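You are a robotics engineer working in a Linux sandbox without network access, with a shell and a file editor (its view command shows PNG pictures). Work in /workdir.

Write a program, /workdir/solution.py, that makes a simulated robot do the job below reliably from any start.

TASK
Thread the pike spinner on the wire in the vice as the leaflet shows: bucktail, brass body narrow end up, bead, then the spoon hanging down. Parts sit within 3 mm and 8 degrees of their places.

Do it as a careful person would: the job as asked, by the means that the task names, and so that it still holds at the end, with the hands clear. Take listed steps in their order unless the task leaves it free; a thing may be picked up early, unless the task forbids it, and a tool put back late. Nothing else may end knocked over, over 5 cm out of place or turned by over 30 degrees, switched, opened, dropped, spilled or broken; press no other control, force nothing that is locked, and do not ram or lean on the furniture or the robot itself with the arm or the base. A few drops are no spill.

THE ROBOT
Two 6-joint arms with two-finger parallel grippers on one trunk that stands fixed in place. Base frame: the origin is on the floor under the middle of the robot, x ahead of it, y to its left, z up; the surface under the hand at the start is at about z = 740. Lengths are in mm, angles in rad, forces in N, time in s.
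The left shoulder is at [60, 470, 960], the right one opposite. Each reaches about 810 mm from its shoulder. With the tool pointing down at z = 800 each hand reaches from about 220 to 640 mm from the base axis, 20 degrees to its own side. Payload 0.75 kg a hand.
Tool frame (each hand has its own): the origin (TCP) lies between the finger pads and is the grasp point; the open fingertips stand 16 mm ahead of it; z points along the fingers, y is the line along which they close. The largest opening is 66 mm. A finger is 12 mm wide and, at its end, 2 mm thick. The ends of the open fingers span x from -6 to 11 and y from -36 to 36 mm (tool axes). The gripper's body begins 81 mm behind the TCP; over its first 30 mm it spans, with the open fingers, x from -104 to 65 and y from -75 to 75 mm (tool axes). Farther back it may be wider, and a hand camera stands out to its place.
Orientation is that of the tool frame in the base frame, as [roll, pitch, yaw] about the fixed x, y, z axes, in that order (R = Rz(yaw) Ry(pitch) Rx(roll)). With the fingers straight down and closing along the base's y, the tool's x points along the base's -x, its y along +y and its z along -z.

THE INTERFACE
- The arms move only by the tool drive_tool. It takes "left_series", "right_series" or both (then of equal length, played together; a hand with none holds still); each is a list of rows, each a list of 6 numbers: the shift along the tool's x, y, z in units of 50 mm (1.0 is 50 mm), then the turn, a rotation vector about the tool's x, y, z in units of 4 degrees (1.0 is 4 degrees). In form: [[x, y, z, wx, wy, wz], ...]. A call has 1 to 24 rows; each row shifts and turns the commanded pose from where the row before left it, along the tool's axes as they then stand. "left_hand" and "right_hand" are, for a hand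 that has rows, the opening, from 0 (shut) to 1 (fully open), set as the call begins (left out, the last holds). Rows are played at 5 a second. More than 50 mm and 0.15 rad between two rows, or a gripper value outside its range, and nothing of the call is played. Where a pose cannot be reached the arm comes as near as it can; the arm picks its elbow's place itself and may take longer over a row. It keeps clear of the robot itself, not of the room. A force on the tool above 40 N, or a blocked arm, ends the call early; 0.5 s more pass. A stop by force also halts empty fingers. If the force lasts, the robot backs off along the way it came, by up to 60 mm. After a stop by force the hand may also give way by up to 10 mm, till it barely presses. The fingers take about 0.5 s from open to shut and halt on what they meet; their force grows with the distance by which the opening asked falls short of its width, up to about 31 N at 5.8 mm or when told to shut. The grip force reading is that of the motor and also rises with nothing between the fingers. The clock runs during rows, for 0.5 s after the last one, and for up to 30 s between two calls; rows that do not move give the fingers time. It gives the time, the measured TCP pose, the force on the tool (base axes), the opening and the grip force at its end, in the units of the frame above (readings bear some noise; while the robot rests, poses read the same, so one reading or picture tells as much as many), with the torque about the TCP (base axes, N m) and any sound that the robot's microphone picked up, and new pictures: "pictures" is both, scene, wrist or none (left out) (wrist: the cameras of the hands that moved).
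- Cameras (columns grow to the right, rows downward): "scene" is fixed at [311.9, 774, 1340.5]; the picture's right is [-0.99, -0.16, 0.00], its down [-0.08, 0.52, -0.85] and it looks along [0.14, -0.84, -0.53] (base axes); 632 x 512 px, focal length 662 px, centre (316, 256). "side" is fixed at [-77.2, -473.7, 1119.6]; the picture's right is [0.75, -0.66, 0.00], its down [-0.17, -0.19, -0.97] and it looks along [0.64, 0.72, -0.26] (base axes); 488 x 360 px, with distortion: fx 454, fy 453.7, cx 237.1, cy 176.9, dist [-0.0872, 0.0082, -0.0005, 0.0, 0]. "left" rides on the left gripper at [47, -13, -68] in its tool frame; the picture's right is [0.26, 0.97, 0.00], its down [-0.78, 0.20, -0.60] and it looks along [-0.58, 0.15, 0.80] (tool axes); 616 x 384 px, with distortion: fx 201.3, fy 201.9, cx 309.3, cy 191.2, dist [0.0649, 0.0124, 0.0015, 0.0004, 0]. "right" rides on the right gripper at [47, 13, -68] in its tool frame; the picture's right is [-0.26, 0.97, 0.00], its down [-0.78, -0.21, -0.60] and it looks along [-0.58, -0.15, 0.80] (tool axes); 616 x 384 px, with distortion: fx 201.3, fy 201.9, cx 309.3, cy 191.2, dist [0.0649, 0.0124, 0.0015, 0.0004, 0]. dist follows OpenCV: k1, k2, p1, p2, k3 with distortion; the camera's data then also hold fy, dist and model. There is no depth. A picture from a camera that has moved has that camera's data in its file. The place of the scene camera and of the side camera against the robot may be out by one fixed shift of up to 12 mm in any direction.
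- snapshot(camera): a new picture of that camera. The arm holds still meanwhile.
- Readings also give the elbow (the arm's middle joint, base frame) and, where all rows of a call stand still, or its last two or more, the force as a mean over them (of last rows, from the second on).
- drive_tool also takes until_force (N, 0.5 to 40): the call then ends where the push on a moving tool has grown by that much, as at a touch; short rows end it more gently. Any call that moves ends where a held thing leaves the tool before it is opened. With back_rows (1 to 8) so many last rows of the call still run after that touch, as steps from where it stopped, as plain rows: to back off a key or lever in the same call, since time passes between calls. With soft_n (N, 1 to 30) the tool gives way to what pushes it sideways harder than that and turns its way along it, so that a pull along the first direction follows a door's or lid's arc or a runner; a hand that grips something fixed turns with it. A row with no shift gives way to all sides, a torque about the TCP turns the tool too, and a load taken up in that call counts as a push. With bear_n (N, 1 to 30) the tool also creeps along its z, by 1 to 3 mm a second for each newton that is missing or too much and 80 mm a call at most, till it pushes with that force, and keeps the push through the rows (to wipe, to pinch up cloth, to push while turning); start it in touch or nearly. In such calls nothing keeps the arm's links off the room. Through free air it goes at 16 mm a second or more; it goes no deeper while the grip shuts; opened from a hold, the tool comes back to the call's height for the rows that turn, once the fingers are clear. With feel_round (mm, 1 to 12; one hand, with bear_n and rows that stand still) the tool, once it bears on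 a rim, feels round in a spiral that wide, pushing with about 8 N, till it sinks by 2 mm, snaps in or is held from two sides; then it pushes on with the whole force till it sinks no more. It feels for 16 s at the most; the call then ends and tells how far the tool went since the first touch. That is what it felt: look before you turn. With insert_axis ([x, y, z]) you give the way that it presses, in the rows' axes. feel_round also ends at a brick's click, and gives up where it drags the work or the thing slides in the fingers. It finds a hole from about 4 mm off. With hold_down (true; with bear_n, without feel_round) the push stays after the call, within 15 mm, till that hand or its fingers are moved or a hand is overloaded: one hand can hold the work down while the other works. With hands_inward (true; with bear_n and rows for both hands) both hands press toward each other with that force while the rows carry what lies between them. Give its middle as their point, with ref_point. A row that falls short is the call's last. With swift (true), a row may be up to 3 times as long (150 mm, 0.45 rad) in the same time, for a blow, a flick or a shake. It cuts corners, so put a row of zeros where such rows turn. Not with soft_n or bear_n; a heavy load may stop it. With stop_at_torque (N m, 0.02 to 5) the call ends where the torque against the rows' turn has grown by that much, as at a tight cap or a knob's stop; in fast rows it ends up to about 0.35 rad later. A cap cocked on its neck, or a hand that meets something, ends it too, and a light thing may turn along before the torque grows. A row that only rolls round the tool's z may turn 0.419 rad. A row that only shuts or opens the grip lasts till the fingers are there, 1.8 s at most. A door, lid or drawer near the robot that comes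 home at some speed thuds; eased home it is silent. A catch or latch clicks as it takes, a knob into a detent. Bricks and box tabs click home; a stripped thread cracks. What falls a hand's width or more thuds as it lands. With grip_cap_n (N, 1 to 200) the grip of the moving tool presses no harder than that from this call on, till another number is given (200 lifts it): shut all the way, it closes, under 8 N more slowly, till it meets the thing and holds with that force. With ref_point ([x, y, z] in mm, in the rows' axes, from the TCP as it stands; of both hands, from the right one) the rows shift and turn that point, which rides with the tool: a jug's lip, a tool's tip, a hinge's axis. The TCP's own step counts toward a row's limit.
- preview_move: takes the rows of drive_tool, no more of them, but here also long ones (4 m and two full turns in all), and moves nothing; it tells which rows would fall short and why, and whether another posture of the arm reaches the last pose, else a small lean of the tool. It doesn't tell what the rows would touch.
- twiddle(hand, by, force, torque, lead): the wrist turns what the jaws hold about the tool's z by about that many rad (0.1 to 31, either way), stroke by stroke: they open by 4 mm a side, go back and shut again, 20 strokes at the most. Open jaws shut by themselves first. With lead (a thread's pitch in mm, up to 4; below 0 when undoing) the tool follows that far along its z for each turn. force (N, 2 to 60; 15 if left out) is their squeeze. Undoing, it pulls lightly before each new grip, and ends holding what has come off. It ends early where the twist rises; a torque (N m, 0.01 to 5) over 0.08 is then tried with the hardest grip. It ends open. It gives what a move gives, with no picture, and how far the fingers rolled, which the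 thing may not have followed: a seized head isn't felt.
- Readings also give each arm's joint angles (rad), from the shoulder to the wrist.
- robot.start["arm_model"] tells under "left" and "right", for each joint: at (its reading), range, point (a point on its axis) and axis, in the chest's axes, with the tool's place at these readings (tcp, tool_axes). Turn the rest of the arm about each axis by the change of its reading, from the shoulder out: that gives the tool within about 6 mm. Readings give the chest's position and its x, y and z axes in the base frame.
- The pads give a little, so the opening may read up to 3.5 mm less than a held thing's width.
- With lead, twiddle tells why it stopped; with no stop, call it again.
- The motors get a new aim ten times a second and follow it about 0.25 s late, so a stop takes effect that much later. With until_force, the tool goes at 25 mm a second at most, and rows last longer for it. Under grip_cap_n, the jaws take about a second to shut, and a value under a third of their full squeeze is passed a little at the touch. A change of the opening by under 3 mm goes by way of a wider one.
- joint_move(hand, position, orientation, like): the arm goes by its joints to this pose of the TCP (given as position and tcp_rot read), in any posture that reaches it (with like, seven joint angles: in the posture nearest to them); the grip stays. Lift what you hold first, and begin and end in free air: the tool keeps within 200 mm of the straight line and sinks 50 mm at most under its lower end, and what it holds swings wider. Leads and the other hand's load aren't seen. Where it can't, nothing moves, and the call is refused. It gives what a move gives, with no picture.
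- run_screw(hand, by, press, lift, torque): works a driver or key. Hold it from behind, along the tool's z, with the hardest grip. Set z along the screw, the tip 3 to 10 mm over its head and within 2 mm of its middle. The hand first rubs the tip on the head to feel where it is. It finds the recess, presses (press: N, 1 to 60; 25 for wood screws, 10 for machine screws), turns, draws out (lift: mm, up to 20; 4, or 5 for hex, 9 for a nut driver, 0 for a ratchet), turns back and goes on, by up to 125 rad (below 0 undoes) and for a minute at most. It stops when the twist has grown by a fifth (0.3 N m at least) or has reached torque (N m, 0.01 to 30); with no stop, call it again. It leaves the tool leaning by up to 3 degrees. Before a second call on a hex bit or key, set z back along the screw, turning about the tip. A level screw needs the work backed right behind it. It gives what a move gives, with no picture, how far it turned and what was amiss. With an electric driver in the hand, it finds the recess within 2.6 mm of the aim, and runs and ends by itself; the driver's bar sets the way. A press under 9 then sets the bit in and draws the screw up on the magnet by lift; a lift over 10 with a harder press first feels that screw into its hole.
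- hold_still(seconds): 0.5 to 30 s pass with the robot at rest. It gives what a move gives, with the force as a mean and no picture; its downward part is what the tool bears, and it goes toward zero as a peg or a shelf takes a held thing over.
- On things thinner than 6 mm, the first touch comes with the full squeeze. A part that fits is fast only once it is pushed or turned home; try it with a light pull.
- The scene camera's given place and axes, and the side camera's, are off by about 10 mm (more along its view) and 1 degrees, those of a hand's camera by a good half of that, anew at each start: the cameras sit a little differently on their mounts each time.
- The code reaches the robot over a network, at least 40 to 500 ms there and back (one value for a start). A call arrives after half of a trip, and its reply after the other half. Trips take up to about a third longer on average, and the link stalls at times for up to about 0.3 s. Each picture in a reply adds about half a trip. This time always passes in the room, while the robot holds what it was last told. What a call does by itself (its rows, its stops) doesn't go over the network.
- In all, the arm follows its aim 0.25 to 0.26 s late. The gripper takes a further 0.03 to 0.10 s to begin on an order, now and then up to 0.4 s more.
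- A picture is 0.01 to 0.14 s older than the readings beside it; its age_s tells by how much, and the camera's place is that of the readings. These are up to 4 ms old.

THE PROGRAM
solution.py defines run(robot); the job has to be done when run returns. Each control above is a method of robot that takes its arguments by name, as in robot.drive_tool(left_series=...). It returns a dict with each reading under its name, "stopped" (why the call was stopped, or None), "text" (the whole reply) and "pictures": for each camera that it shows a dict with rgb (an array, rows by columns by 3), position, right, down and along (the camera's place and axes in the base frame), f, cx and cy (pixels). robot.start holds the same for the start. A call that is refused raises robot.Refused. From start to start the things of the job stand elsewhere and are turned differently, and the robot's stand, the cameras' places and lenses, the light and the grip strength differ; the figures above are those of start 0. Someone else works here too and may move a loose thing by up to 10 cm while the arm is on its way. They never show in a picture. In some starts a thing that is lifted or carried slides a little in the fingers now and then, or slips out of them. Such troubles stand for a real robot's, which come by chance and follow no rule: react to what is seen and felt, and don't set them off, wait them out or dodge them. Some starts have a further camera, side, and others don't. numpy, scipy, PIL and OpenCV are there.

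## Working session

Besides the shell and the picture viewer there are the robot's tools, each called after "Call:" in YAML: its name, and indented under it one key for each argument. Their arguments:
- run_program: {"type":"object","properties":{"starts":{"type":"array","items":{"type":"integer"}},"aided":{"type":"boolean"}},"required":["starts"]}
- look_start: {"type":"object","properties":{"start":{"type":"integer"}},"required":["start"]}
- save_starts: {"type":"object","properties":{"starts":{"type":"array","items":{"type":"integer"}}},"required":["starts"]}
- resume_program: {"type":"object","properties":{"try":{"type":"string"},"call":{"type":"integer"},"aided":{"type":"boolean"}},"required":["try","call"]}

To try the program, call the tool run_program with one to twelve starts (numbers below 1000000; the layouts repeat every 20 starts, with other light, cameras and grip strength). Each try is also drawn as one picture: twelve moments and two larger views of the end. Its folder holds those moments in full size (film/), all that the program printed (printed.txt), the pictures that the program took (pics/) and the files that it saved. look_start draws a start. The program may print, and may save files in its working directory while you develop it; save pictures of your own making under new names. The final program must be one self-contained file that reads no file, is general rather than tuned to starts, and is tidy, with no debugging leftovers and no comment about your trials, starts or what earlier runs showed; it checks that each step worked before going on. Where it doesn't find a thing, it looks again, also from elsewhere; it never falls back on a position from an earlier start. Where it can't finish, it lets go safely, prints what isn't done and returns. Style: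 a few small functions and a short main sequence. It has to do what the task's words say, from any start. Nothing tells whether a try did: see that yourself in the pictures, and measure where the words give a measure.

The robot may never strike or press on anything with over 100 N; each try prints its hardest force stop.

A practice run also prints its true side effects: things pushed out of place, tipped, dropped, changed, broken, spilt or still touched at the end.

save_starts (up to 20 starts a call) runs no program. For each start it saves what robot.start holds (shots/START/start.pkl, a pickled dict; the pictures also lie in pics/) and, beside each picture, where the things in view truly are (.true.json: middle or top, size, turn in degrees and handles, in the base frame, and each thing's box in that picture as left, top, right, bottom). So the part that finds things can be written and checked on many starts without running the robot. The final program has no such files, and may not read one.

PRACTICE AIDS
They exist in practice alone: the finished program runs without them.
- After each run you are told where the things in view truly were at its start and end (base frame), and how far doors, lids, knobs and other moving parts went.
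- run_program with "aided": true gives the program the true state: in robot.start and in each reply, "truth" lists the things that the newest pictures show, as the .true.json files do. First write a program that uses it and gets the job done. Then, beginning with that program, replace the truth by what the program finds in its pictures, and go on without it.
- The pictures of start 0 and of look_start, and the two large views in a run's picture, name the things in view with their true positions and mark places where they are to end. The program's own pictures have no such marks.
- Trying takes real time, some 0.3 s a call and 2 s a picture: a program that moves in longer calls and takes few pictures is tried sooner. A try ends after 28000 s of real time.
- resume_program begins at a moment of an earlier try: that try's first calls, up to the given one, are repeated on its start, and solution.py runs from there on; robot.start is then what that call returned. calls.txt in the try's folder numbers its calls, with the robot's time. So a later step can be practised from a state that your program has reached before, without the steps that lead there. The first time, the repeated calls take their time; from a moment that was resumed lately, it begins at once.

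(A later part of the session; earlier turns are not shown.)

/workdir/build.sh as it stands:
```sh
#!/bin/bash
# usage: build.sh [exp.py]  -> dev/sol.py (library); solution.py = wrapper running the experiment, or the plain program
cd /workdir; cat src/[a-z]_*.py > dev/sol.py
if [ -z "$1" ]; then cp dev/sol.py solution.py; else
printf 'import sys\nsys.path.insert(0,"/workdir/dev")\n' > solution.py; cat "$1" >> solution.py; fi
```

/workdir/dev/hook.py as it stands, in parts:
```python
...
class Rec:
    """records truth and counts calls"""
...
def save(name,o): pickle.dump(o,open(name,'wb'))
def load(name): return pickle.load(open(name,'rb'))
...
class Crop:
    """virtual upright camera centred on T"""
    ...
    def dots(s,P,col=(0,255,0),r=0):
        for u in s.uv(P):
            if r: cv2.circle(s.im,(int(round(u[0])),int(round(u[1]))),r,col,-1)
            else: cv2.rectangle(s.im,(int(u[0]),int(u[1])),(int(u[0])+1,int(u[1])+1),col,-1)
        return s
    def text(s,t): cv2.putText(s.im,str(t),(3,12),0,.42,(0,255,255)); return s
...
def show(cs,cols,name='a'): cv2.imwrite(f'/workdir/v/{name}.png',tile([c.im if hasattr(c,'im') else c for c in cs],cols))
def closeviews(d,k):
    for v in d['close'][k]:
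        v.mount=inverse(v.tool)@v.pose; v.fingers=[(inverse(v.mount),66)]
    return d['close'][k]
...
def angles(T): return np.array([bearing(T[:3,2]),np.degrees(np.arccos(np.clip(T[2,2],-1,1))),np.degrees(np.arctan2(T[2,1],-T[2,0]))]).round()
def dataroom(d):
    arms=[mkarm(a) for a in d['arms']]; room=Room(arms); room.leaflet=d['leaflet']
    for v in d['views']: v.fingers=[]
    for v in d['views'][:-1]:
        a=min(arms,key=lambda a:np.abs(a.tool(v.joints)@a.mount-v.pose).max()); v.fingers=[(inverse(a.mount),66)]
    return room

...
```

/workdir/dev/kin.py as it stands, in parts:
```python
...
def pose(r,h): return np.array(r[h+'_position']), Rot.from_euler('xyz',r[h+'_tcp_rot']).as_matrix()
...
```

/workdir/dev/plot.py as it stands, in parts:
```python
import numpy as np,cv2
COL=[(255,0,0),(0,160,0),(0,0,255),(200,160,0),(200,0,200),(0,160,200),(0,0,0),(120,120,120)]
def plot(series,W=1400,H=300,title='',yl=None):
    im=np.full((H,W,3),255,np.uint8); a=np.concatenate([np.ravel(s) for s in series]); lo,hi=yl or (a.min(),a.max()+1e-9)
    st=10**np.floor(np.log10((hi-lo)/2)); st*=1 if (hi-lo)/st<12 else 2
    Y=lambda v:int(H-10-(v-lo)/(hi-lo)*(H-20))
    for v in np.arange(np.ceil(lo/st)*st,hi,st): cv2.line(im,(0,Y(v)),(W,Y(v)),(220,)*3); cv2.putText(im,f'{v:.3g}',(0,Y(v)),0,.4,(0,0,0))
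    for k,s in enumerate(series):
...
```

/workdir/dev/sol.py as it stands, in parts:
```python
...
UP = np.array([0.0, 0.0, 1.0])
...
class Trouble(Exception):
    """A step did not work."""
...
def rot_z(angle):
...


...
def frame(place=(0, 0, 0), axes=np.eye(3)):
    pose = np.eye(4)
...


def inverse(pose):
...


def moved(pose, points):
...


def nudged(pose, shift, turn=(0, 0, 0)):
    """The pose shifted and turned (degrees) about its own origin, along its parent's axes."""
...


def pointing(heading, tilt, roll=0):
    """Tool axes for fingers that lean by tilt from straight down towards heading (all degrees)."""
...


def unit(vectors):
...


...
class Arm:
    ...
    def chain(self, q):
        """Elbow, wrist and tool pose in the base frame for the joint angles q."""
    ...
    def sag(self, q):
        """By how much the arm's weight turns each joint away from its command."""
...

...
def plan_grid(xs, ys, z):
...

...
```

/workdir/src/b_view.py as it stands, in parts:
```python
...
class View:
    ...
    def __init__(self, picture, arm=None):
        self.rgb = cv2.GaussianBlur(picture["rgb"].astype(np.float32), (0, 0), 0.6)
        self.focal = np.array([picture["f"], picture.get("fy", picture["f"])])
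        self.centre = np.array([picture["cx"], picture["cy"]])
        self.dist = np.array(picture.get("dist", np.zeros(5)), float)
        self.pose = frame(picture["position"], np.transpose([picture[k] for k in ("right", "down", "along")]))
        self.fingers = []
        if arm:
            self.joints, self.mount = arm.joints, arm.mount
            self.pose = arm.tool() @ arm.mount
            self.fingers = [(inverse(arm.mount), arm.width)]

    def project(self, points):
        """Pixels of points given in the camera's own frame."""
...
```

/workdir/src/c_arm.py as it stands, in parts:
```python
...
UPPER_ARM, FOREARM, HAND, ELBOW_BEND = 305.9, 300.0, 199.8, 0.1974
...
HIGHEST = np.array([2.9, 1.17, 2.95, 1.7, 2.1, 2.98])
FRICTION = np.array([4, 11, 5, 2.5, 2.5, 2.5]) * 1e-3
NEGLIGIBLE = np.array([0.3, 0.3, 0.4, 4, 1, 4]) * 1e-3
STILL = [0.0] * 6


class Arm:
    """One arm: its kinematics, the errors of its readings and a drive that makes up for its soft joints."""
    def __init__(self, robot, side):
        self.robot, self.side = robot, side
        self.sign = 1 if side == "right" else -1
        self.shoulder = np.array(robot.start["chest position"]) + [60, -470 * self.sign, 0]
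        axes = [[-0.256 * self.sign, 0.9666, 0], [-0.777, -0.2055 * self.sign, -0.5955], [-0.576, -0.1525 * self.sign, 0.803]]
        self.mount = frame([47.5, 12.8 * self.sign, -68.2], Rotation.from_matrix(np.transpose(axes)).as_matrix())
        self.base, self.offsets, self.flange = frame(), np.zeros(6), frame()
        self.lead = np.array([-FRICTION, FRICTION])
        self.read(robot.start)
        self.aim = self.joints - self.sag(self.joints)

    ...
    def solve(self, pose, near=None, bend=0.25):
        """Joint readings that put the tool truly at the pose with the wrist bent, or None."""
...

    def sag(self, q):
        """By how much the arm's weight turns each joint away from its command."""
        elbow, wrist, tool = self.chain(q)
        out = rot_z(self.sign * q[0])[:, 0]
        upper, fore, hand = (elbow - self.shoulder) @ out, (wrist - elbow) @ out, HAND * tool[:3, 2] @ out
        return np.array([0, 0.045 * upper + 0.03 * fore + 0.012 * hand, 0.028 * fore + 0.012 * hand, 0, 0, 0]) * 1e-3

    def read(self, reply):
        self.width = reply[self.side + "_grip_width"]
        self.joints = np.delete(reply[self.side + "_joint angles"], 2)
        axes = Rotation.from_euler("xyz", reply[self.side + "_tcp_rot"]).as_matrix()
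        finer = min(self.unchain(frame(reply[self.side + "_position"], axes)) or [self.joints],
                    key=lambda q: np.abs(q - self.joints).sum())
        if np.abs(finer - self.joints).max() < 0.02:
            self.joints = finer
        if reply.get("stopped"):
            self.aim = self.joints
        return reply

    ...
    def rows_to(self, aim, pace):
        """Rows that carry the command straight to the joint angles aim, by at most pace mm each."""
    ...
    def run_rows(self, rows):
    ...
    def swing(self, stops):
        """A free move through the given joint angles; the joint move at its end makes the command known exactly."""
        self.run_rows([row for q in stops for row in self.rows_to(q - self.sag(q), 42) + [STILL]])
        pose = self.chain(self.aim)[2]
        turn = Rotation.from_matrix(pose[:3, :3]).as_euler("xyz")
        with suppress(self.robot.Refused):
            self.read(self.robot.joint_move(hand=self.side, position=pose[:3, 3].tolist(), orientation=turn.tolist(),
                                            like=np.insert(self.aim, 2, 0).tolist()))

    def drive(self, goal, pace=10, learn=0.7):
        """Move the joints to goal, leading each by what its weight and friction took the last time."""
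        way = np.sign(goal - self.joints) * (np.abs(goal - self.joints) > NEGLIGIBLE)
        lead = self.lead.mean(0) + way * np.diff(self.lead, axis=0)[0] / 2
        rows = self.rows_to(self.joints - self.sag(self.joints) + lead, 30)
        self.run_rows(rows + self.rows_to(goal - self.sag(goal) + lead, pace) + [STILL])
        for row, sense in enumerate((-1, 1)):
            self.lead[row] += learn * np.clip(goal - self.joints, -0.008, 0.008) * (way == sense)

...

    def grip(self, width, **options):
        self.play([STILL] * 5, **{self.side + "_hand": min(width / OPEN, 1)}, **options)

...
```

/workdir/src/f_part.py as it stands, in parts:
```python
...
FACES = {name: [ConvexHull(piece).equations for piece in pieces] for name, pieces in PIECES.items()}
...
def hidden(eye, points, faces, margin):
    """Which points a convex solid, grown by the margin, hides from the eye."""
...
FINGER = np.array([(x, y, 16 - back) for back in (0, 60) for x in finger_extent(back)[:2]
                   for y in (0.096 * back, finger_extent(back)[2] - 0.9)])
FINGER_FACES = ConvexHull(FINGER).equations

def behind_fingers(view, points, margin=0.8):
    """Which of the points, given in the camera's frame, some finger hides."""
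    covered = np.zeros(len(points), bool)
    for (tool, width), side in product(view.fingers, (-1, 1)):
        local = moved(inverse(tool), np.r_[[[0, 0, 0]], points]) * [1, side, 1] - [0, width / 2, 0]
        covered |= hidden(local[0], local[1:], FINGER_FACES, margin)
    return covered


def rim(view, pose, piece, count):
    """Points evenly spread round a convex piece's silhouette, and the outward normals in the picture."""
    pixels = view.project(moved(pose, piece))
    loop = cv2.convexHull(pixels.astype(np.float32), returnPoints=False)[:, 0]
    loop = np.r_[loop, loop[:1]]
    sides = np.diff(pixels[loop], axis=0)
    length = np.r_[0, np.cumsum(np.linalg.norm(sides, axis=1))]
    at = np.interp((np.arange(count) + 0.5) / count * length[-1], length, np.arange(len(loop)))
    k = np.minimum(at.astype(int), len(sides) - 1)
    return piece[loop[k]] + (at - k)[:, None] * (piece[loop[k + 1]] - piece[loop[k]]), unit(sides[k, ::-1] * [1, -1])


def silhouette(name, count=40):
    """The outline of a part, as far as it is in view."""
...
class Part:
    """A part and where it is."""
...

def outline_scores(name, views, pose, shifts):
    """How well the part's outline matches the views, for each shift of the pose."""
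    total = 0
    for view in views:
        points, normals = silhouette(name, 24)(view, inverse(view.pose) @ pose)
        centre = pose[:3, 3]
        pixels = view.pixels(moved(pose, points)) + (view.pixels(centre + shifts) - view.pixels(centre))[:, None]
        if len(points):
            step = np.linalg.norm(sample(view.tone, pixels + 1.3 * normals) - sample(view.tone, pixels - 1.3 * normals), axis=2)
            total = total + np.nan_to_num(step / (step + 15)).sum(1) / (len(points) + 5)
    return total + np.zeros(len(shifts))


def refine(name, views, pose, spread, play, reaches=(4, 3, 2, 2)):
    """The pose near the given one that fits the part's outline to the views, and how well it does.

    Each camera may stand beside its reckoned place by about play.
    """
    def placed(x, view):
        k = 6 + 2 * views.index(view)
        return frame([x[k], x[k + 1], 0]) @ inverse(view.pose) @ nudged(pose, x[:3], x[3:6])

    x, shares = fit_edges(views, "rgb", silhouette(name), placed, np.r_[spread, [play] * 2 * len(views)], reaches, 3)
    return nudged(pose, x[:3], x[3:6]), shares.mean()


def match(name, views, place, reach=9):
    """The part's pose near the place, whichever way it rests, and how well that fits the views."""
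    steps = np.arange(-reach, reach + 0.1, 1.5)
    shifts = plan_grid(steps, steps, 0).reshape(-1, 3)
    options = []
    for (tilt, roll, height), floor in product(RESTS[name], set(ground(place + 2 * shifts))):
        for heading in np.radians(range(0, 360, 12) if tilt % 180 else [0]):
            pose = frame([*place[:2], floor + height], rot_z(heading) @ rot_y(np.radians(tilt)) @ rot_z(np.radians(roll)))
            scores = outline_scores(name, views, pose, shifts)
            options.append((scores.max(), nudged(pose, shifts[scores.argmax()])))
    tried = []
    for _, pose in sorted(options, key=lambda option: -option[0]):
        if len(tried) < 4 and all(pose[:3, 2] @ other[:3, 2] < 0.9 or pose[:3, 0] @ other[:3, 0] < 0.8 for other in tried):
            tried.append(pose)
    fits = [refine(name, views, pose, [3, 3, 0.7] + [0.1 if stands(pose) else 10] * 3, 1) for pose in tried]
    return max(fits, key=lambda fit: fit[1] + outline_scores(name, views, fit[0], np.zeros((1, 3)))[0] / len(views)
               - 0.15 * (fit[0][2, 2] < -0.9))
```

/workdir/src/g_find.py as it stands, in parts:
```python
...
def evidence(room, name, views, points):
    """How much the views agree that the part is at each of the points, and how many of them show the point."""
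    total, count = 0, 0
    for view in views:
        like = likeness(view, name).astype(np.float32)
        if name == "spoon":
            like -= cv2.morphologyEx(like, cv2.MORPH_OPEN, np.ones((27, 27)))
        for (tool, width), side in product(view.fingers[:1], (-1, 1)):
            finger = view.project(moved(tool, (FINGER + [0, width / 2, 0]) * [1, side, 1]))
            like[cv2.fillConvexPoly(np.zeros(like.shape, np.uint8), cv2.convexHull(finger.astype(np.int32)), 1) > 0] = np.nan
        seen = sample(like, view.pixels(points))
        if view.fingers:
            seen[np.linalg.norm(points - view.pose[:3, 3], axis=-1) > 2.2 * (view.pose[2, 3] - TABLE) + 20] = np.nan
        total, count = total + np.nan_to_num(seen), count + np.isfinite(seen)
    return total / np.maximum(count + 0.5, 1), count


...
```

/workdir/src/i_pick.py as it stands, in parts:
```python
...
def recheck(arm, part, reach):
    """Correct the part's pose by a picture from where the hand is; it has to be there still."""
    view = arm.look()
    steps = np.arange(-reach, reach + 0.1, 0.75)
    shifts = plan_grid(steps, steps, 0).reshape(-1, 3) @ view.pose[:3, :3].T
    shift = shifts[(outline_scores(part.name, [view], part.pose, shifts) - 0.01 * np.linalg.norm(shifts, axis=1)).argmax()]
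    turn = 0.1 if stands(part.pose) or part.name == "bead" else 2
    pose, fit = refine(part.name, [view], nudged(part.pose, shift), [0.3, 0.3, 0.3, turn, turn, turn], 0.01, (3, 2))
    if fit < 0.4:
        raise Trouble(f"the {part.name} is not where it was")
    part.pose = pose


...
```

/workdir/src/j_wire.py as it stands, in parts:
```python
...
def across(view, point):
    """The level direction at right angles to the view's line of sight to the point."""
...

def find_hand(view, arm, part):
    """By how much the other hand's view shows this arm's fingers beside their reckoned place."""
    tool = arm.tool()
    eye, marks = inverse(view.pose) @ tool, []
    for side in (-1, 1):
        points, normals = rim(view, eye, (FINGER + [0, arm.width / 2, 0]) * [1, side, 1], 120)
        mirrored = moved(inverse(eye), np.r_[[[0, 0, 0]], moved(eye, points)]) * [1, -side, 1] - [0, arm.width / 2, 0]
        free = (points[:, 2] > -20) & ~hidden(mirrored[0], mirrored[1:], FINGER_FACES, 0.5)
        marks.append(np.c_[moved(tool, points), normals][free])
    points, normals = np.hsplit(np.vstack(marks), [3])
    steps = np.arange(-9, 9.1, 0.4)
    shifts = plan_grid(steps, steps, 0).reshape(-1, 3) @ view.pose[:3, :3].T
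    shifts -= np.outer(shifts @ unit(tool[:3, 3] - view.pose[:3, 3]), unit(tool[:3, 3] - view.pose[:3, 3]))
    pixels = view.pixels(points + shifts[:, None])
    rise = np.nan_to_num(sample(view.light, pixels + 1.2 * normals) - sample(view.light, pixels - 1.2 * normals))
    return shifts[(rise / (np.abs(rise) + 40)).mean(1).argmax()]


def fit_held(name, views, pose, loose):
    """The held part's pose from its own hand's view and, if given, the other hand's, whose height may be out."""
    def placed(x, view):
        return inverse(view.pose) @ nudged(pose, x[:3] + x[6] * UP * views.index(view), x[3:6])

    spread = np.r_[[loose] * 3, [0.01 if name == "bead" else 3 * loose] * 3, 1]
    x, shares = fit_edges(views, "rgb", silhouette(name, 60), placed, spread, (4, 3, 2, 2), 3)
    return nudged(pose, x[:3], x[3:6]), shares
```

```bash
cd /workdir/dev && cat >> plot.py <<'E'
def scatter(sets,xl,yl,W=500,H=220,title='',ys=5):
    im=np.full((H,W,3),255,np.uint8); X=lambda v:int((v-xl[0])/(xl[1]-xl[0])*W); Y=lambda v:int(H-(v-yl[0])/(yl[1]-yl[0])*H)
    for v in np.arange(np.ceil(yl[0]/ys)*ys,yl[1],ys): cv2.line(im,(0,Y(v)),(W,Y(v)),(220,)*3 if v else (120,)*3); cv2.putText(im,f'{v:g}',(0,Y(v)),0,.35,(0,0,0))
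    cv2.line(im,(X(0),0),(X(0),H),(120,)*3); cv2.rectangle(im,(0,0),(W-1,H-1),(0,0,0))
    for k,(x,y) in enumerate(sets):
        for a,b in zip(x,y): cv2.circle(im,(X(a),Y(b)),2,COL[(2*k)%8],-1)
    cv2.putText(im,title,(40,14),0,.5,(0,0,0)); return im
E
cat > t10.py <<'E'
from hook import *
from plot import scatter
ims={}
for col,s in enumerate((0,13,19)):
    L=load(f'/workdir/runs/016_start{s}/drives.pkl'); room=load(f'/workdir/runs/016_start{s}/ck_spoon.pkl')['room']; S=[[] for j in range(6)]
    for a in room.arms:
        R=[l for l in L if l[0]==a.side]; j0,goal,aim,j1=[np.array([r[k] for r in R]) for k in(1,2,3,4)]
        e=(j1-aim-np.array([a.sag(q) for q in goal]))*1000; mv=(j1-j0)*1000
        for j in range(6): S[j].append((np.arcsinh(mv[:,j]),e[:,j]))
    for j in range(6): ims[j,col]=scatter(S[j],(-6,6),(-22,22),title=f'{s} joint {j}')
show([ims[j,c] for j in range(6) for c in range(3)],3)
E
python3 t10.py 2>&1 | tail -3
```

```text
    for j in range(6): S[j].append((np.arcsinh(mv[:,j]),e[:,j]))
                                               ~~^^^^^
IndexError: too many indices for array: array is 1-dimensional, but 2 were indexed
```

View /workdir/v/a.png

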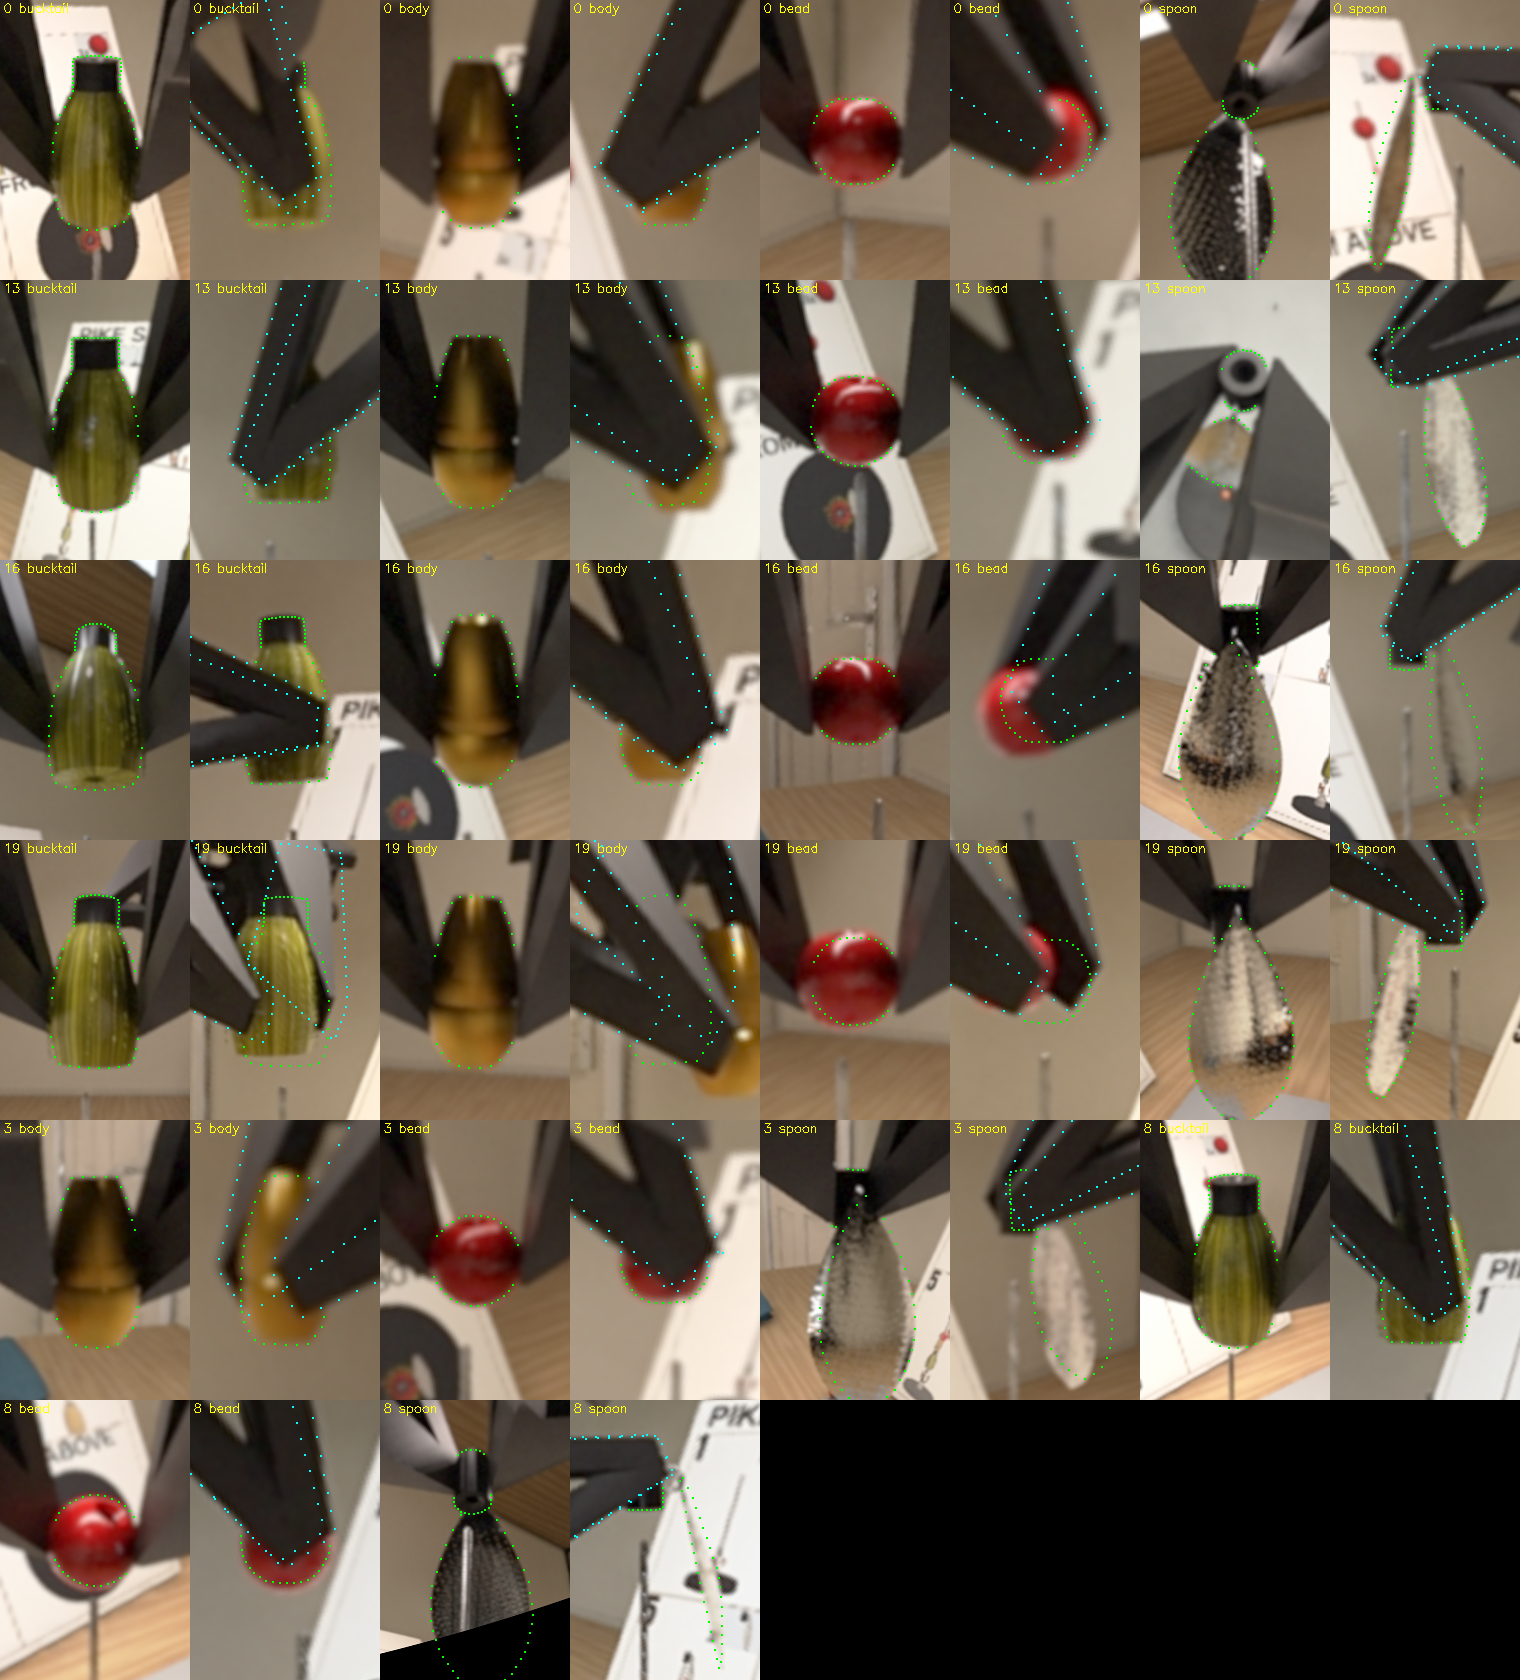

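```bash
cd /workdir/dev && rm ../v/a.png; sed -i 's/(0,13,19)/(0,13,16)/' t10.py && python3 t10.py 2>&1 | tail -3
```

```text
(no output)
```

View /workdir/v/a.png

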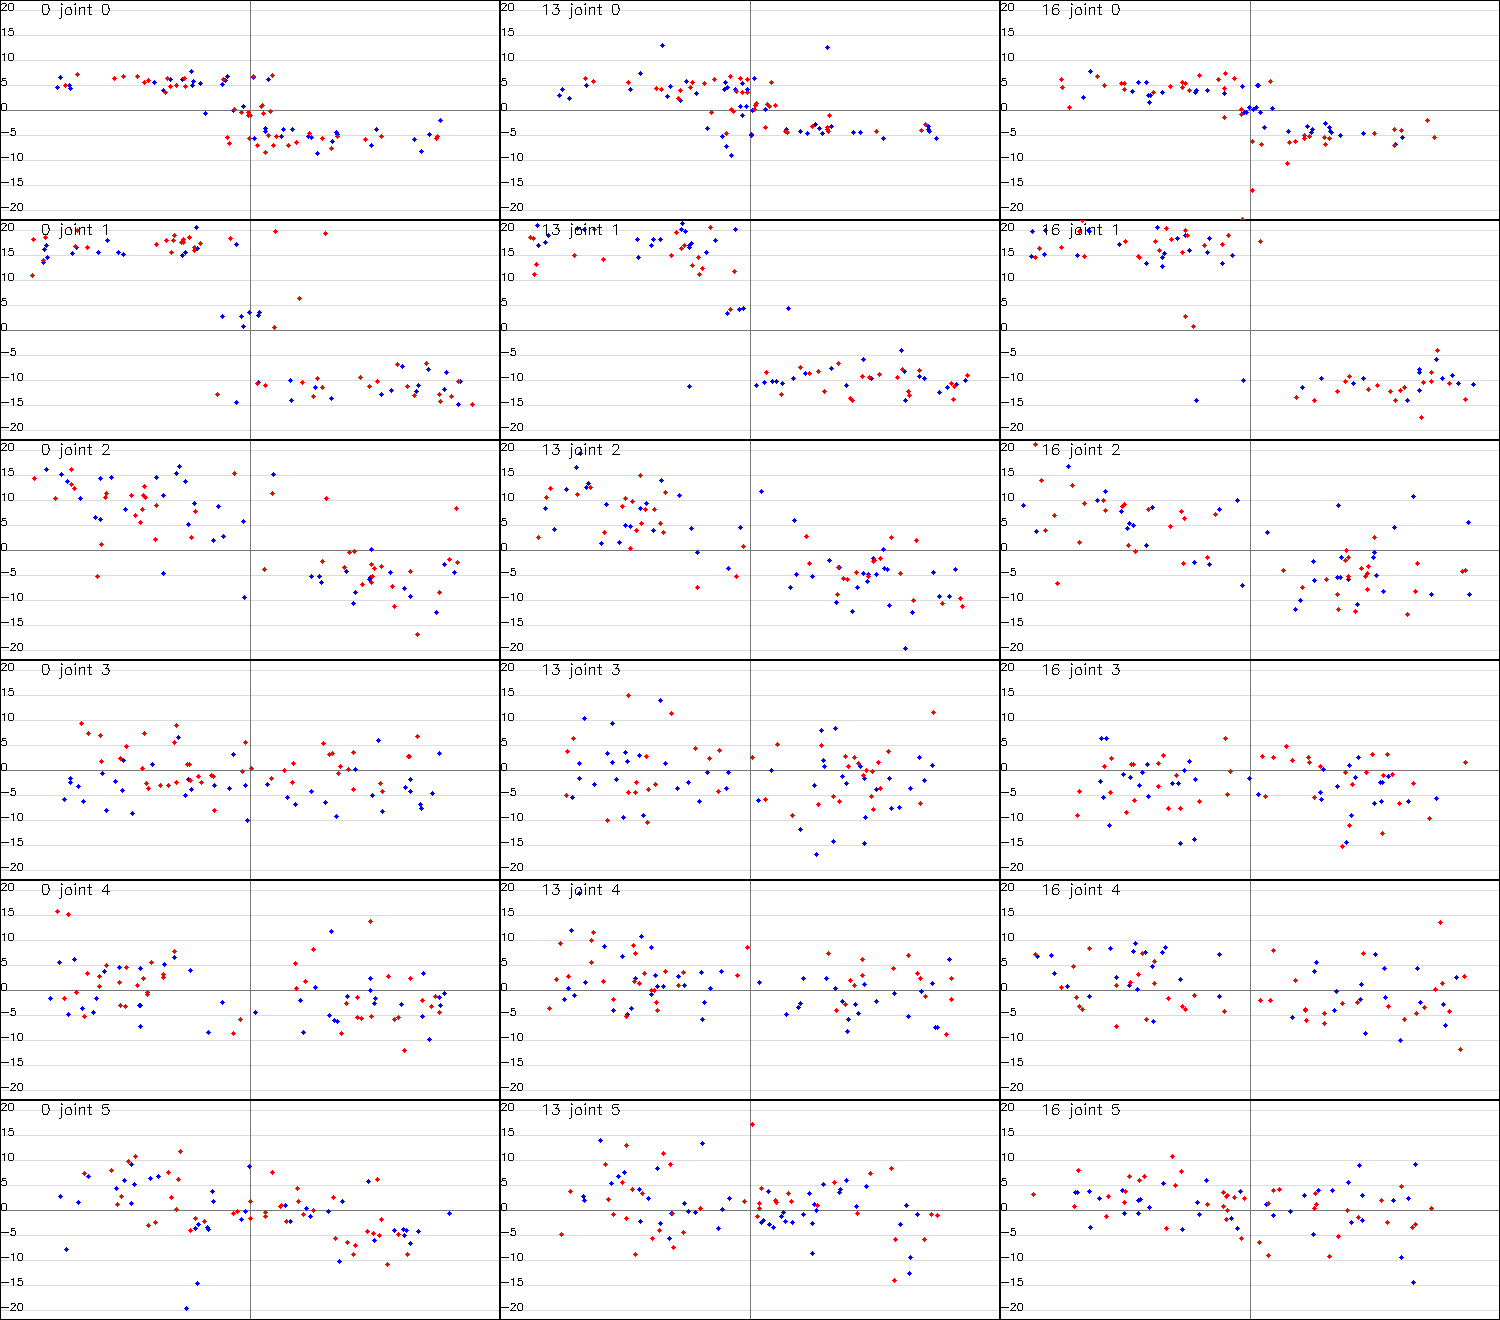

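```bash
cd /workdir/dev && cat > t10.py <<'E'
from hook import *
room=load('/workdir/runs/016_start0/ck_spoon.pkl')['room']; A={a.side:a for a in room.arms}
rows=[]
for s in (0,3,4,5,8,13,16,19):
    for side,j0,goal,aim,j1,pace in load(f'/workdir/runs/016_start{s}/drives.pkl'):
        a=A[side]; el,wr,t=a.chain(goal); out=rot_z(a.sign*goal[0])[:,0]
        rows.append((s,side,(el-a.shoulder)@out,(wr-el)@out,200*t[:3,2]@out,(j1-j0)*1000,(j1-aim)*1000,pace,(goal-j0)*1000,goal))
S=np.array([r[0] for r in rows]); side=np.array([r[1]=='left' for r in rows]); G=np.array([r[2:5] for r in rows]); mv=np.array([r[5] for r in rows]); E=np.array([r[6] for r in rows]); W=np.array([r[8] for r in rows]); Q=np.array([r[9] for r in rows])
def rob(X,y):
    return least_squares(lambda b:X@b-y,np.zeros(X.shape[1]),loss='soft_l1',f_scale=2).x
np.set_printoptions(precision=4)
for j in range(6):
    m=np.abs(W[:,j])>(4 if j==0 else 10); d=np.sign(W[m,j])
    X=np.c_[np.ones(m.sum()),G[m],-d,-d*(G[m].sum(1)-450)/100]; b=rob(X,E[m,j]); r=E[m,j]-X@b
    print(j,m.sum(),b,'mad',1.48*np.median(np.abs(r)).round(2))
    print('   per start centre,half',[(s,l,*rob(np.c_[np.ones(k.sum()),-d[k]],r[k]).round(1).tolist()) for s in np.unique(S).tolist() for l in(0,1) for k in[(S[m]==s)&(side[m]==l)] if k.sum()>8] if j<3 else '')
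E
python3 t10.py
```

```text
0 169 [ 1.1238  0.0008 -0.0054  0.0014  5.1848  0.0512] mad 1.554
   per start centre,half [(0, 0, 0.1, 0.8), (0, 1, -0.6, 0.3), (3, 0, 0.2, 0.2), (4, 1, -0.4, -0.6), (5, 1, 0.1, 0.9), (8, 1, 0.2, -1.3), (13, 1, -0.0, -0.6), (16, 0, -1.2, 0.9), (19, 1, 0.2, -0.7)]
1 259 [ 1.8948  0.0445  0.0349  0.0187 12.4439  1.552 ] mad 2.3532
   per start centre,half [(0, 0, -0.8, -0.3), (0, 1, -0.9, -0.3), (3, 0, 0.8, -0.2), (4, 0, -0.5, -0.9), (4, 1, -0.8, -0.7), (5, 0, 0.2, 1.4), (5, 1, 0.3, 0.0), (8, 1, 0.2, 0.6), (13, 0, -0.5, -0.3), (13, 1, 1.4, 0.8), (16, 0, -0.2, 0.1), (16, 1, 0.7, -0.1), (19, 1, -0.0, -0.1)]
2 211 [ 2.6707 -0.0114  0.0366  0.0133  7.4368  0.772 ] mad 3.7147999999999994
   per start centre,half [(0, 0, 1.6, 0.5), (0, 1, 1.6, 1.9), (3, 0, -0.7, -0.1), (4, 0, -2.7, -4.1), (4, 1, 1.6, 0.7), (5, 1, 1.3, -3.8), (8, 1, -0.4, -1.9), (13, 0, -1.4, 1.3), (13, 1, -0.9, 3.0), (16, 0, -1.0, -0.2), (16, 1, -1.3, 0.2), (19, 1, 0.4, 0.6)]
3 188 [-1.3852  0.0099 -0.0167  0.0151  3.1844 -0.4738] mad 5.18
   per start centre,half 
4 243 [ 3.0327 -0.0098 -0.0052  0.0206  2.0994  0.4357] mad 4.5436
   per start centre,half 
5 159 [-11.9721   0.0447   0.0015   0.0074   4.8563  -0.1801] mad 5.3872
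   per start centre,half 
```

```bash
cd /workdir && python3 - <<'E'
s=open('src/c_arm.py').read()
s=s.replace('''FRICTION = np.array([4, 11, 5, 2.5, 2.5, 2.5]) * 1e-3
NEGLIGIBLE = np.array([0.3, 0.3, 0.4, 4, 1, 4]) * 1e-3
''','''NEGLIGIBLE = np.array([0.5, 0.5, 1, 6, 6, 6]) * 1e-3
''')
s=s.replace("        self.lead = np.array([-FRICTION, FRICTION])\n","        self.bias = np.zeros(3)\n")
a=s.index('    def sag(self, q):'); b=s.index('    def read(self')
s=s[:a]+'''    def command(self, q, way=0):
        """The command that brings the joints to q against the arm's weight and, turning that way, their friction."""
        elbow, wrist, tool = self.chain(q)
        upper, fore, hand = np.array([elbow - self.shoulder, wrist - elbow, HAND * tool[:3, 2]]) @ rot_z(self.sign * q[0])[:, 0]
        reach = (upper + fore + hand - 450) / 100
        sag = [0, 1.9 + 0.0445 * upper + 0.035 * fore + 0.019 * hand, 0.036 * fore + 0.014 * hand, 0, 0.012 * hand, 0]
        return q + (way * np.array([5, 12.4 + 1.5 * reach, 7.4 + 0.7 * reach, 2.5, 2, 3]) - sag) / 1000

'''+s[b:]
s=s.replace("self.aim = self.joints - self.sag(self.joints)","self.aim = self.command(self.joints)")
s=s.replace("self.rows_to(q - self.sag(q), 42) + [STILL]])\n","self.rows_to(self.command(q), 42) + [STILL]])\n        self.bias = np.zeros(3)\n")
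a=s.index('    def drive(self'); b=s.index('    def grip(self')
s=s[:a]+'''    def drive(self, pose, pace=10):
        """One straight move to a pose nearby; returns by how much the tool falls short of it."""
        goal = self.solve(nudged(pose, self.bias), self.joints, bend=0.08)
        start = self.solve(nudged(self.tool(), self.bias), self.joints, bend=0)
        if goal is None or start is None:
            raise Trouble(f"the {self.side} hand cannot get there")
        way = np.sign(goal - start) * (np.abs(goal - start) > NEGLIGIBLE)
        self.run_rows(self.rows_to(self.command(start, way), 30) + self.rows_to(self.command(goal, way), pace) + [STILL])
        return pose[:3, 3] - self.tool()[:3, 3]

    def go(self, pose, within=1.0, tries=4, pace=10):
        """Bring the tool to a pose nearby through free air, learning by how much it tends to fall short."""
        for _ in range(tries):
            short = self.drive(pose, pace)
            self.bias = self.bias + LEARN * np.clip(short, -3, 3)
            if np.linalg.norm(short) < within:
                break
        return short

'''+s[b:]
s=s.replace("STILL = [0.0] * 6","STILL = [0.0] * 6\nLEARN = 0.4")
open('src/c_arm.py','w').write(s)
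E
cat > dev/x3.py <<'E'
from hook import *
def run(robot):
    robot=Rec(robot); rng=np.random.default_rng(int(abs(robot.start['left_position'][0])*10))
    arms=[Arm(robot,'left'),Arm(robot,'right')]; R=[]
    for a in arms: a.swing([np.array([0.15,-0.25,1.75,0,1.3,0])])
    for a in arms:
      for i in range(5):
        while 1:
            T=frame([rng.uniform(380,520),-a.sign*rng.uniform(0,220),rng.uniform(1000,1040)],pointing(a.sign*rng.uniform(10,70),rng.choice([10,35,45,55,90]))); q=a.solve(T,bend=.3)
            if q is not None and q[2]>.6: break
        for learn in (0,.4):
          sol.LEARN=learn
          for kind,w in(('down',UP),('along',-T[:3,2])):
            a.swing([a.solve(nudged(T,30*w),q,0)])
            e=[a.go(nudged(T,d*w),tries=1,pace=p) for d,p in((18,10),(8,5),(3,3),(0,3))]
            T2=nudged(T,rng.normal(0,1.2,3)); e+=[a.go(T2,tries=1) for _ in range(3)]
            R.append((learn,kind,q,e))
      a.swing([np.array([0.15,-0.25,1.75,0,1.3,0])])
    save('r.pkl',R)
E
./build.sh dev/x3.py
```

```text
(no output)
```

Call:
run_program:
  starts: [1,2]
  aided: true

```text
start 1: the program ran to its end; ended at 515 s after 368 calls; force stops 0; side effects: none; picture: runs/023_start1/film.png
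truly, at the start (base frame, mm): yellow bucktail middle [556.0, 71.0, 770.0], turned 35.0 degrees; brass spinner body middle [512.0, 268.0, 764.0], turned 98.0 degrees; red bead middle [495.0, -107.0, 747.0], turned -162.0 degrees; spinner spoon middle [464.0, -45.0, 758.0], turned -137.0 degrees; spinner vice middle [520.0, 150.0, 846.0], turned -90.0 degrees; spinner board middle [520.0, 150.0, 779.0], turned -90.0 degrees; pike spinner leaflet middle [780.0, 161.0, 873.0], turned -81.0 degrees
truly, at the end (base frame, mm): yellow bucktail middle [556.0, 71.0, 770.0], turned 35.0 degrees; brass spinner body middle [512.0, 268.0, 764.0], turned 98.0 degrees; red bead middle [495.0, -107.0, 747.0], turned -162.0 degrees; spinner spoon middle [464.0, -45.0, 758.0], turned -137.0 degrees

start 2: the program ran to its end; ended at 539 s after 368 calls; force stops 0; side effects: none; picture: runs/023_start2/film.png
truly, at the start (base frame, mm): yellow bucktail middle [564.0, 146.0, 770.0], turned 33.0 degrees; brass spinner body middle [552.0, -152.0, 764.0], turned -128.0 degrees; red bead middle [461.0, 198.0, 757.0], turned -77.0 degrees; spinner spoon middle [438.0, -109.0, 758.0], turned 32.0 degrees; spinner vice middle [520.0, 50.0, 846.0], turned -90.0 degrees; spinner board middle [520.0, 50.0, 779.0], turned -90.0 degrees
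truly, at the end (base frame, mm): yellow bucktail middle [564.0, 146.0, 770.0], turned 33.0 degrees; brass spinner body middle [552.0, -152.0, 764.0], turned -128.0 degrees; red bead middle [461.0, 198.0, 757.0], turned -77.0 degrees; spinner spoon middle [438.0, -109.0, 758.0], turned 32.0 degrees
```

```bash
cd /workdir/dev; cat > t11.py <<'E'
from hook import *
import sys
R=sum([load(f) for f in glob.glob(f'/workdir/runs/{sys.argv[1]}_start*/r.pkl')],[])
for key in sorted(set(r[:2] for r in R)):
    E=np.array([r[3] for r in R if r[:2]==key]); h=np.linalg.norm(E[...,:2],axis=2)
    print(key,len(E),'horiz rms',np.sqrt((h**2).mean(0)),'max',h.max(0),'z mean',E[...,2].mean(0),'z sd',E[...,2].std(0))
E
python3 t11.py 023
```

```text
(0, 'along') 20 horiz rms [0.71 0.84 0.85 0.7  0.95 0.86 0.54] max [1.97 1.58 1.57 1.15 2.08 2.12 0.97] z mean [ 0.32 -0.15 -0.14 -0.1  -0.56 -0.51 -0.44] z sd [0.87 1.5  0.73 1.22 1.38 1.84 1.1 ]
(0, 'down') 20 horiz rms [0.87 0.82 0.99 0.73 0.85 0.67 0.8 ] max [1.67 1.42 2.69 1.55 1.48 1.29 1.65] z mean [ 0.05  0.69  0.62  0.18 -0.59 -0.25  0.26] z sd [1.02 0.99 1.28 0.87 0.99 1.21 0.94]
(0.4, 'along') 20 horiz rms [0.69 0.94 0.92 0.69 0.87 0.9  0.77] max [1.2  1.75 1.97 1.26 1.38 1.98 1.48] z mean [ 0.39 -0.57  0.31  0.08 -0.91 -0.36 -0.22] z sd [0.88 0.94 1.16 0.82 1.88 1.39 1.48]
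(0.4, 'down') 20 horiz rms [0.97 0.62 0.76 0.66 0.96 0.89 0.81] max [1.67 1.39 1.31 1.46 1.6  1.61 1.59] z mean [-0.57  0.51 -0.11  0.64 -0.19 -0.09 -0.06] z sd [1.19 0.52 1.03 1.36 1.73 1.8  1.7 ]
```

```bash
cd /workdir && python3 - <<'E'
s=open('src/c_arm.py').read()
s=s.replace("        self.bias = np.zeros(3)\n","").replace("\nLEARN = 0.4","")
a=s.index('    def drive(self'); b=s.index('    def grip(self')
s=s[:a]+'''    def go(self, pose, within=1.0, tries=1, pace=10):
        """Straight moves to a pose nearby, each first taking up the joints' slack; returns how far it is still."""
        goal = self.solve(pose, self.joints, bend=0.08)
        if goal is None:
            raise Trouble(f"the {self.side} hand cannot get there")
        for _ in range(tries):
            way = np.sign(goal - self.joints) * (np.abs(goal - self.joints) > NEGLIGIBLE)
            rows = self.rows_to(self.command(self.joints, way), 30) + self.rows_to(self.command(goal, way), pace)
            self.run_rows(rows + [STILL])
            short = pose[:3, 3] - self.tool()[:3, 3]
            if np.linalg.norm(short) < within:
                break
        return short

'''+s[b:]
open('src/c_arm.py','w').write(s)

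s=open('src/f_part.py').read()
a=s.index('def behind_fingers'); b=s.index('def rim(')
s=s[:a]+'''def finger_frames(tool, width):
    """The two fingers' frames, one of them mirrored."""
    return [tool @ frame([0, side * width / 2, 0], np.diag([1, side, 1])) for side in (-1, 1)]


def behind_fingers(view, points, margin=0.8):
    """Which of the points, given in the camera's frame, some finger hides."""
    covered = np.zeros(len(points), bool)
    for finger in view.fingers:
        covered |= hidden(inverse(finger)[:3, 3], moved(inverse(finger), points), FINGER_FACES, margin)
    return covered


'''+s[b:]
a=s.index('def outline_scores'); b=s.index('def refine(')
s=s[:a]+'''def outline_scores(outline, views, pose, shifts):
    """How well the outline matches the views, for each shift of the pose."""
    total = 0
    for view in views:
        points, normals = outline(view, inverse(view.pose) @ pose)
'''+s[s.index("        centre = pose[:3, 3]\n",a):]
s=s.replace("outline_scores(name, views","outline_scores(outline, views").replace("    options = []\n    for (tilt, roll, height), floor","    options, outline = [], silhouette(name, 24)\n    for (tilt, roll, height), floor")
open('src/f_part.py','w').write(s)
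s=open('src/i_pick.py').read()
s=s.replace("outline_scores(part.name, [view]","outline_scores(silhouette(part.name), [view]")
open('src/i_pick.py','w').write(s)
s=open('src/b_view.py').read()
s=s.replace("self.fingers = [(inverse(arm.mount), arm.width)]","self.fingers = finger_frames(inverse(arm.mount), arm.width)")
open('src/b_view.py','w').write(s)
s=open('src/g_find.py').read()
s=s.replace('''        for (tool, width), side in product(view.fingers[:1], (-1, 1)):
            finger = view.project(moved(tool, (FINGER + [0, width / 2, 0]) * [1, side, 1]))
            like[cv2.fillConvexPoly(np.zeros(like.shape, np.uint8), cv2.convexHull(finger.astype(np.int32)), 1) > 0] = np.nan
''','''        for finger in view.fingers:
            corners = cv2.convexHull(view.project(moved(finger, FINGER)).astype(np.int32))
            like[cv2.fillConvexPoly(np.zeros(like.shape, np.uint8), corners, 1) > 0] = np.nan
''')
open('src/g_find.py','w').write(s)
s=open('dev/hook.py').read()
s=s.replace("v.fingers=[(inverse(v.mount),66)]","v.fingers=finger_frames(inverse(v.mount),66)").replace("v.fingers=[(inverse(a.mount),66)]","v.fingers=finger_frames(inverse(a.mount),66)")
open('dev/hook.py','w').write(s)

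s=open('src/j_wire.py').read()
a=s.index('def find_hand'); b=s.index('def fit_held')
s=s[:a]+'''def fingertips(width, name, hold):
    """The outline of the ends of two fingers that hold a part, as another camera sees them."""
    def outline(view, pose):
        fingers, kept = finger_frames(pose, width), []
        for finger, other in (fingers, fingers[::-1]):
            points, normals = rim(view, finger, FINGER, 120)
            seen, free = moved(finger, points), points[:, 2] > -15
            for solid, faces in [(other, FINGER_FACES)] + [(pose @ hold, faces) for faces in FACES[name]]:
                free &= ~hidden(inverse(solid)[:3, 3], moved(inverse(solid), seen), faces, -0.9)
            kept.append(np.c_[moved(inverse(pose), seen), normals][free])
        return np.hsplit(np.vstack(kept), [3])
    return outline


def find_hand(view, own, arm, part):
    """Shift the other hand's view so that it shows this hand where it is reckoned to be; returns the shift.

    The part, which the hand's own view does not place well along its line of sight, is moved along that line.
    """
    tool, sight = arm.tool(), unit(part.pose[:3, 3] - own.pose[:3, 3])
    steps, side = np.arange(-11, 11.1, 0.5), across(view, tool[:3, 3])
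    shifts = plan_grid(steps, steps, 0).reshape(-1, 3) @ [side, unit(np.cross(side, tool[:3, 3] - view.pose[:3, 3])), UP]
    view.fingers = view.fingers[:2] + finger_frames(inverse(view.pose) @ tool, arm.width)
    hand = outline_scores(fingertips(arm.width, part.name, inverse(tool) @ part.pose), [view], tool, shifts)
    depths = np.arange(-3, 3.1, 0.5)
    scores = np.array([outline_scores(silhouette(part.name, 60), [view], nudged(part.pose, depth * sight), shifts)
                       + hand - 0.01 * depth ** 2 - 0.001 * (shifts ** 2).sum(1) for depth in depths])
    deep, best = np.unravel_index(scores.argmax(), scores.shape)
    part.pose, view.pose = nudged(part.pose, depths[deep] * sight), nudged(view.pose, -shifts[best])
    view.fingers[2:] = finger_frames(inverse(view.pose) @ tool, arm.width)
    return shifts[best]


'''+s[b:]
open('src/j_wire.py','w').write(s)
E
./build.sh >/dev/null; cat > dev/t9.py <<'E'
from hook import *
import sys
cs=[]
class A: pass
for s in sys.argv[1:]:
    for d in load(f'/workdir/runs/016_start{s}/hover.pkl'):
        k=d['k']; hold=d['hold'].copy(); 
        hold[1,3]=0
        pose=d['tool']@hold; a,b=d['views']; arm=A(); arm.tool=lambda:d['tool']; arm.width=d['width']
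        for v in(a,b): v.fingers=finger_frames(*v.fingers[0])
        p1,q1=fit_held(k,[a],pose,1); part=Part(k,p1)
        sh=find_hand(b,a,arm,part); pp=part.pose
        p2,q=fit_held(k,[a,b],part.pose,.5); sight=unit(pose[:3,3]-a.pose[:3,3])
        print(s,k,sh,q1,q,'depth',np.array([(x[:3,3]-pose[:3,3])@sight for x in(p1,pp,p2)]),angles(p2)[1])
        for v in (b,):
            c=Crop(v,moved(p2,[5,0,-15] if k=='spoon' else [0,0,0]),.25 if k in('spoon','bucktail') else .17,(190,260),.7); P,n=silhouette(k)(v,inverse(v.pose)@p2); c.dots(moved(p2,P)); c.text(f"{s} {k}")
            if v is b: c.dots(moved(d['tool'],fingertips(d['width'],k,inverse(d['tool'])@p2)(v,inverse(v.pose)@d['tool'])[0]),(255,255,0))
            cs.append(c)
show(cs,7)
E
cd dev && rm ../v/a.png; python3 t9.py 0 13 16 19 3 4 5 8
```

```text
0 bucktail [ 0.77 -0.64  0.  ] [0.91] [0.9  0.76] depth [ 0.15 -0.35 -0.24] 1.0
0 body [0.58 0.83 3.  ] [0.78] [0.7  0.79] depth [-0.65 -1.65 -1.74] 1.0
0 bead [ 0.81 -0.59 -2.  ] [0.98] [0.93 0.83] depth [-0.35  0.65  0.61] 0.0
0 spoon [2.7  2.24 4.5 ] [0.82] [0.85 0.78] depth [-1.06 -2.06 -1.06] 1.0
13 bucktail [-0.18  0.18  2.99] [0.76] [0.8  0.73] depth [-3.53 -5.03 -4.57] 0.0
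13 body [ 0.89 -0.52 -2.99] [0.89] [0.89 0.84] depth [-0.92 -1.42 -1.23] 3.0
13 bead [ 0.04  0.04 -3.  ] [0.89] [0.83 1.  ] depth [-2.19 -0.69 -0.48] 0.0
13 spoon [-1.12 -0.99  4.  ] [0.88] [0.93 0.68] depth [-0.65 -0.65 -0.79] 4.0
16 bucktail [-0.39  0.32  1.  ] [0.75] [0.74 0.95] depth [-0.31 -0.31 -0.39] 3.0
16 body [-0.32  0.39 -0.5 ] [0.9] [0.9  0.95] depth [-0.76 -0.26 -0.56] 1.0
16 bead [ 0.79  0.62 -1.5 ] [0.88] [0.9  0.94] depth [-0.79 -1.29 -1.16] 0.0
16 spoon [ 0.41  0.29 -1.  ] [0.54] [0.55 0.4 ] depth [-1.29 -2.79 -3.51] 4.0
19 bucktail [ 0.04  0.05 -1.  ] [0.78] [0.82 0.66] depth [-0.47 -0.97 -0.84] 2.0
19 body [ 0.45 -0.22 -1.  ] [0.92] [0.88 0.78] depth [-0.89 -1.39 -1.25] 2.0
19 bead [-3.71  2.54  0.5 ] [0.59] [0.6  0.85] depth [-0.37  0.63  0.79] 0.0
19 spoon [ 0.44 -0.24 -1.5 ] [0.83] [0.74 0.75] depth [ 0.49 -0.01 -0.49] 1.0
3 body [ 1.6   1.21 -1.5 ] [0.84] [0.84 0.74] depth [-1.81 -1.81 -1.94] 2.0
3 bead [-0.33  0.38 -0.5 ] [0.91] [0.93 1.  ] depth [-0.21 -0.21 -0.38] 0.0
3 spoon [ 1.2   0.91 -1.  ] [0.64] [0.65 0.51] depth [-0.16 -0.16  0.21] 3.0
4 bucktail [-2.03  0.72  3.41] [0.57] [0.91 0.74] depth [-0.43 -1.43 -1.63] 2.0
4 bead [ 2.19  2.05 -3.5 ] [0.87] [0.88 0.9 ] depth [-0.58  0.92  1.26] 0.0
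4 spoon [-0.42  0.27  6.  ] [0.88] [0.88 0.77] depth [-0.37 -1.37 -1.22] 1.0
5 bucktail [ 1.44 -1.39 -1.  ] [0.9] [0.85 0.75] depth [-0.31 -1.31 -0.65] 2.0
5 bead [-2.32 -1.9   1.  ] [0.93] [0.93 1.  ] depth [-0.68 -0.18 -0.43] 0.0
5 spoon [ 3.51 -1.93  0.  ] [0.87] [0.85 0.89] depth [1.25 1.25 1.13] 1.0
8 bucktail [-1.15  0.96  0.5 ] [0.81] [0.81 0.73] depth [1.19 1.19 0.91] 1.0
8 bead [-0.75  0.66 -0.5 ] [0.85] [0.85 1.  ] depth [0.22 0.72 0.62] 0.0
8 spoon [ 0.8  -0.61  0.  ] [0.55] [0.55 0.67] depth [-1.3  -1.8  -1.15] 2.0
```

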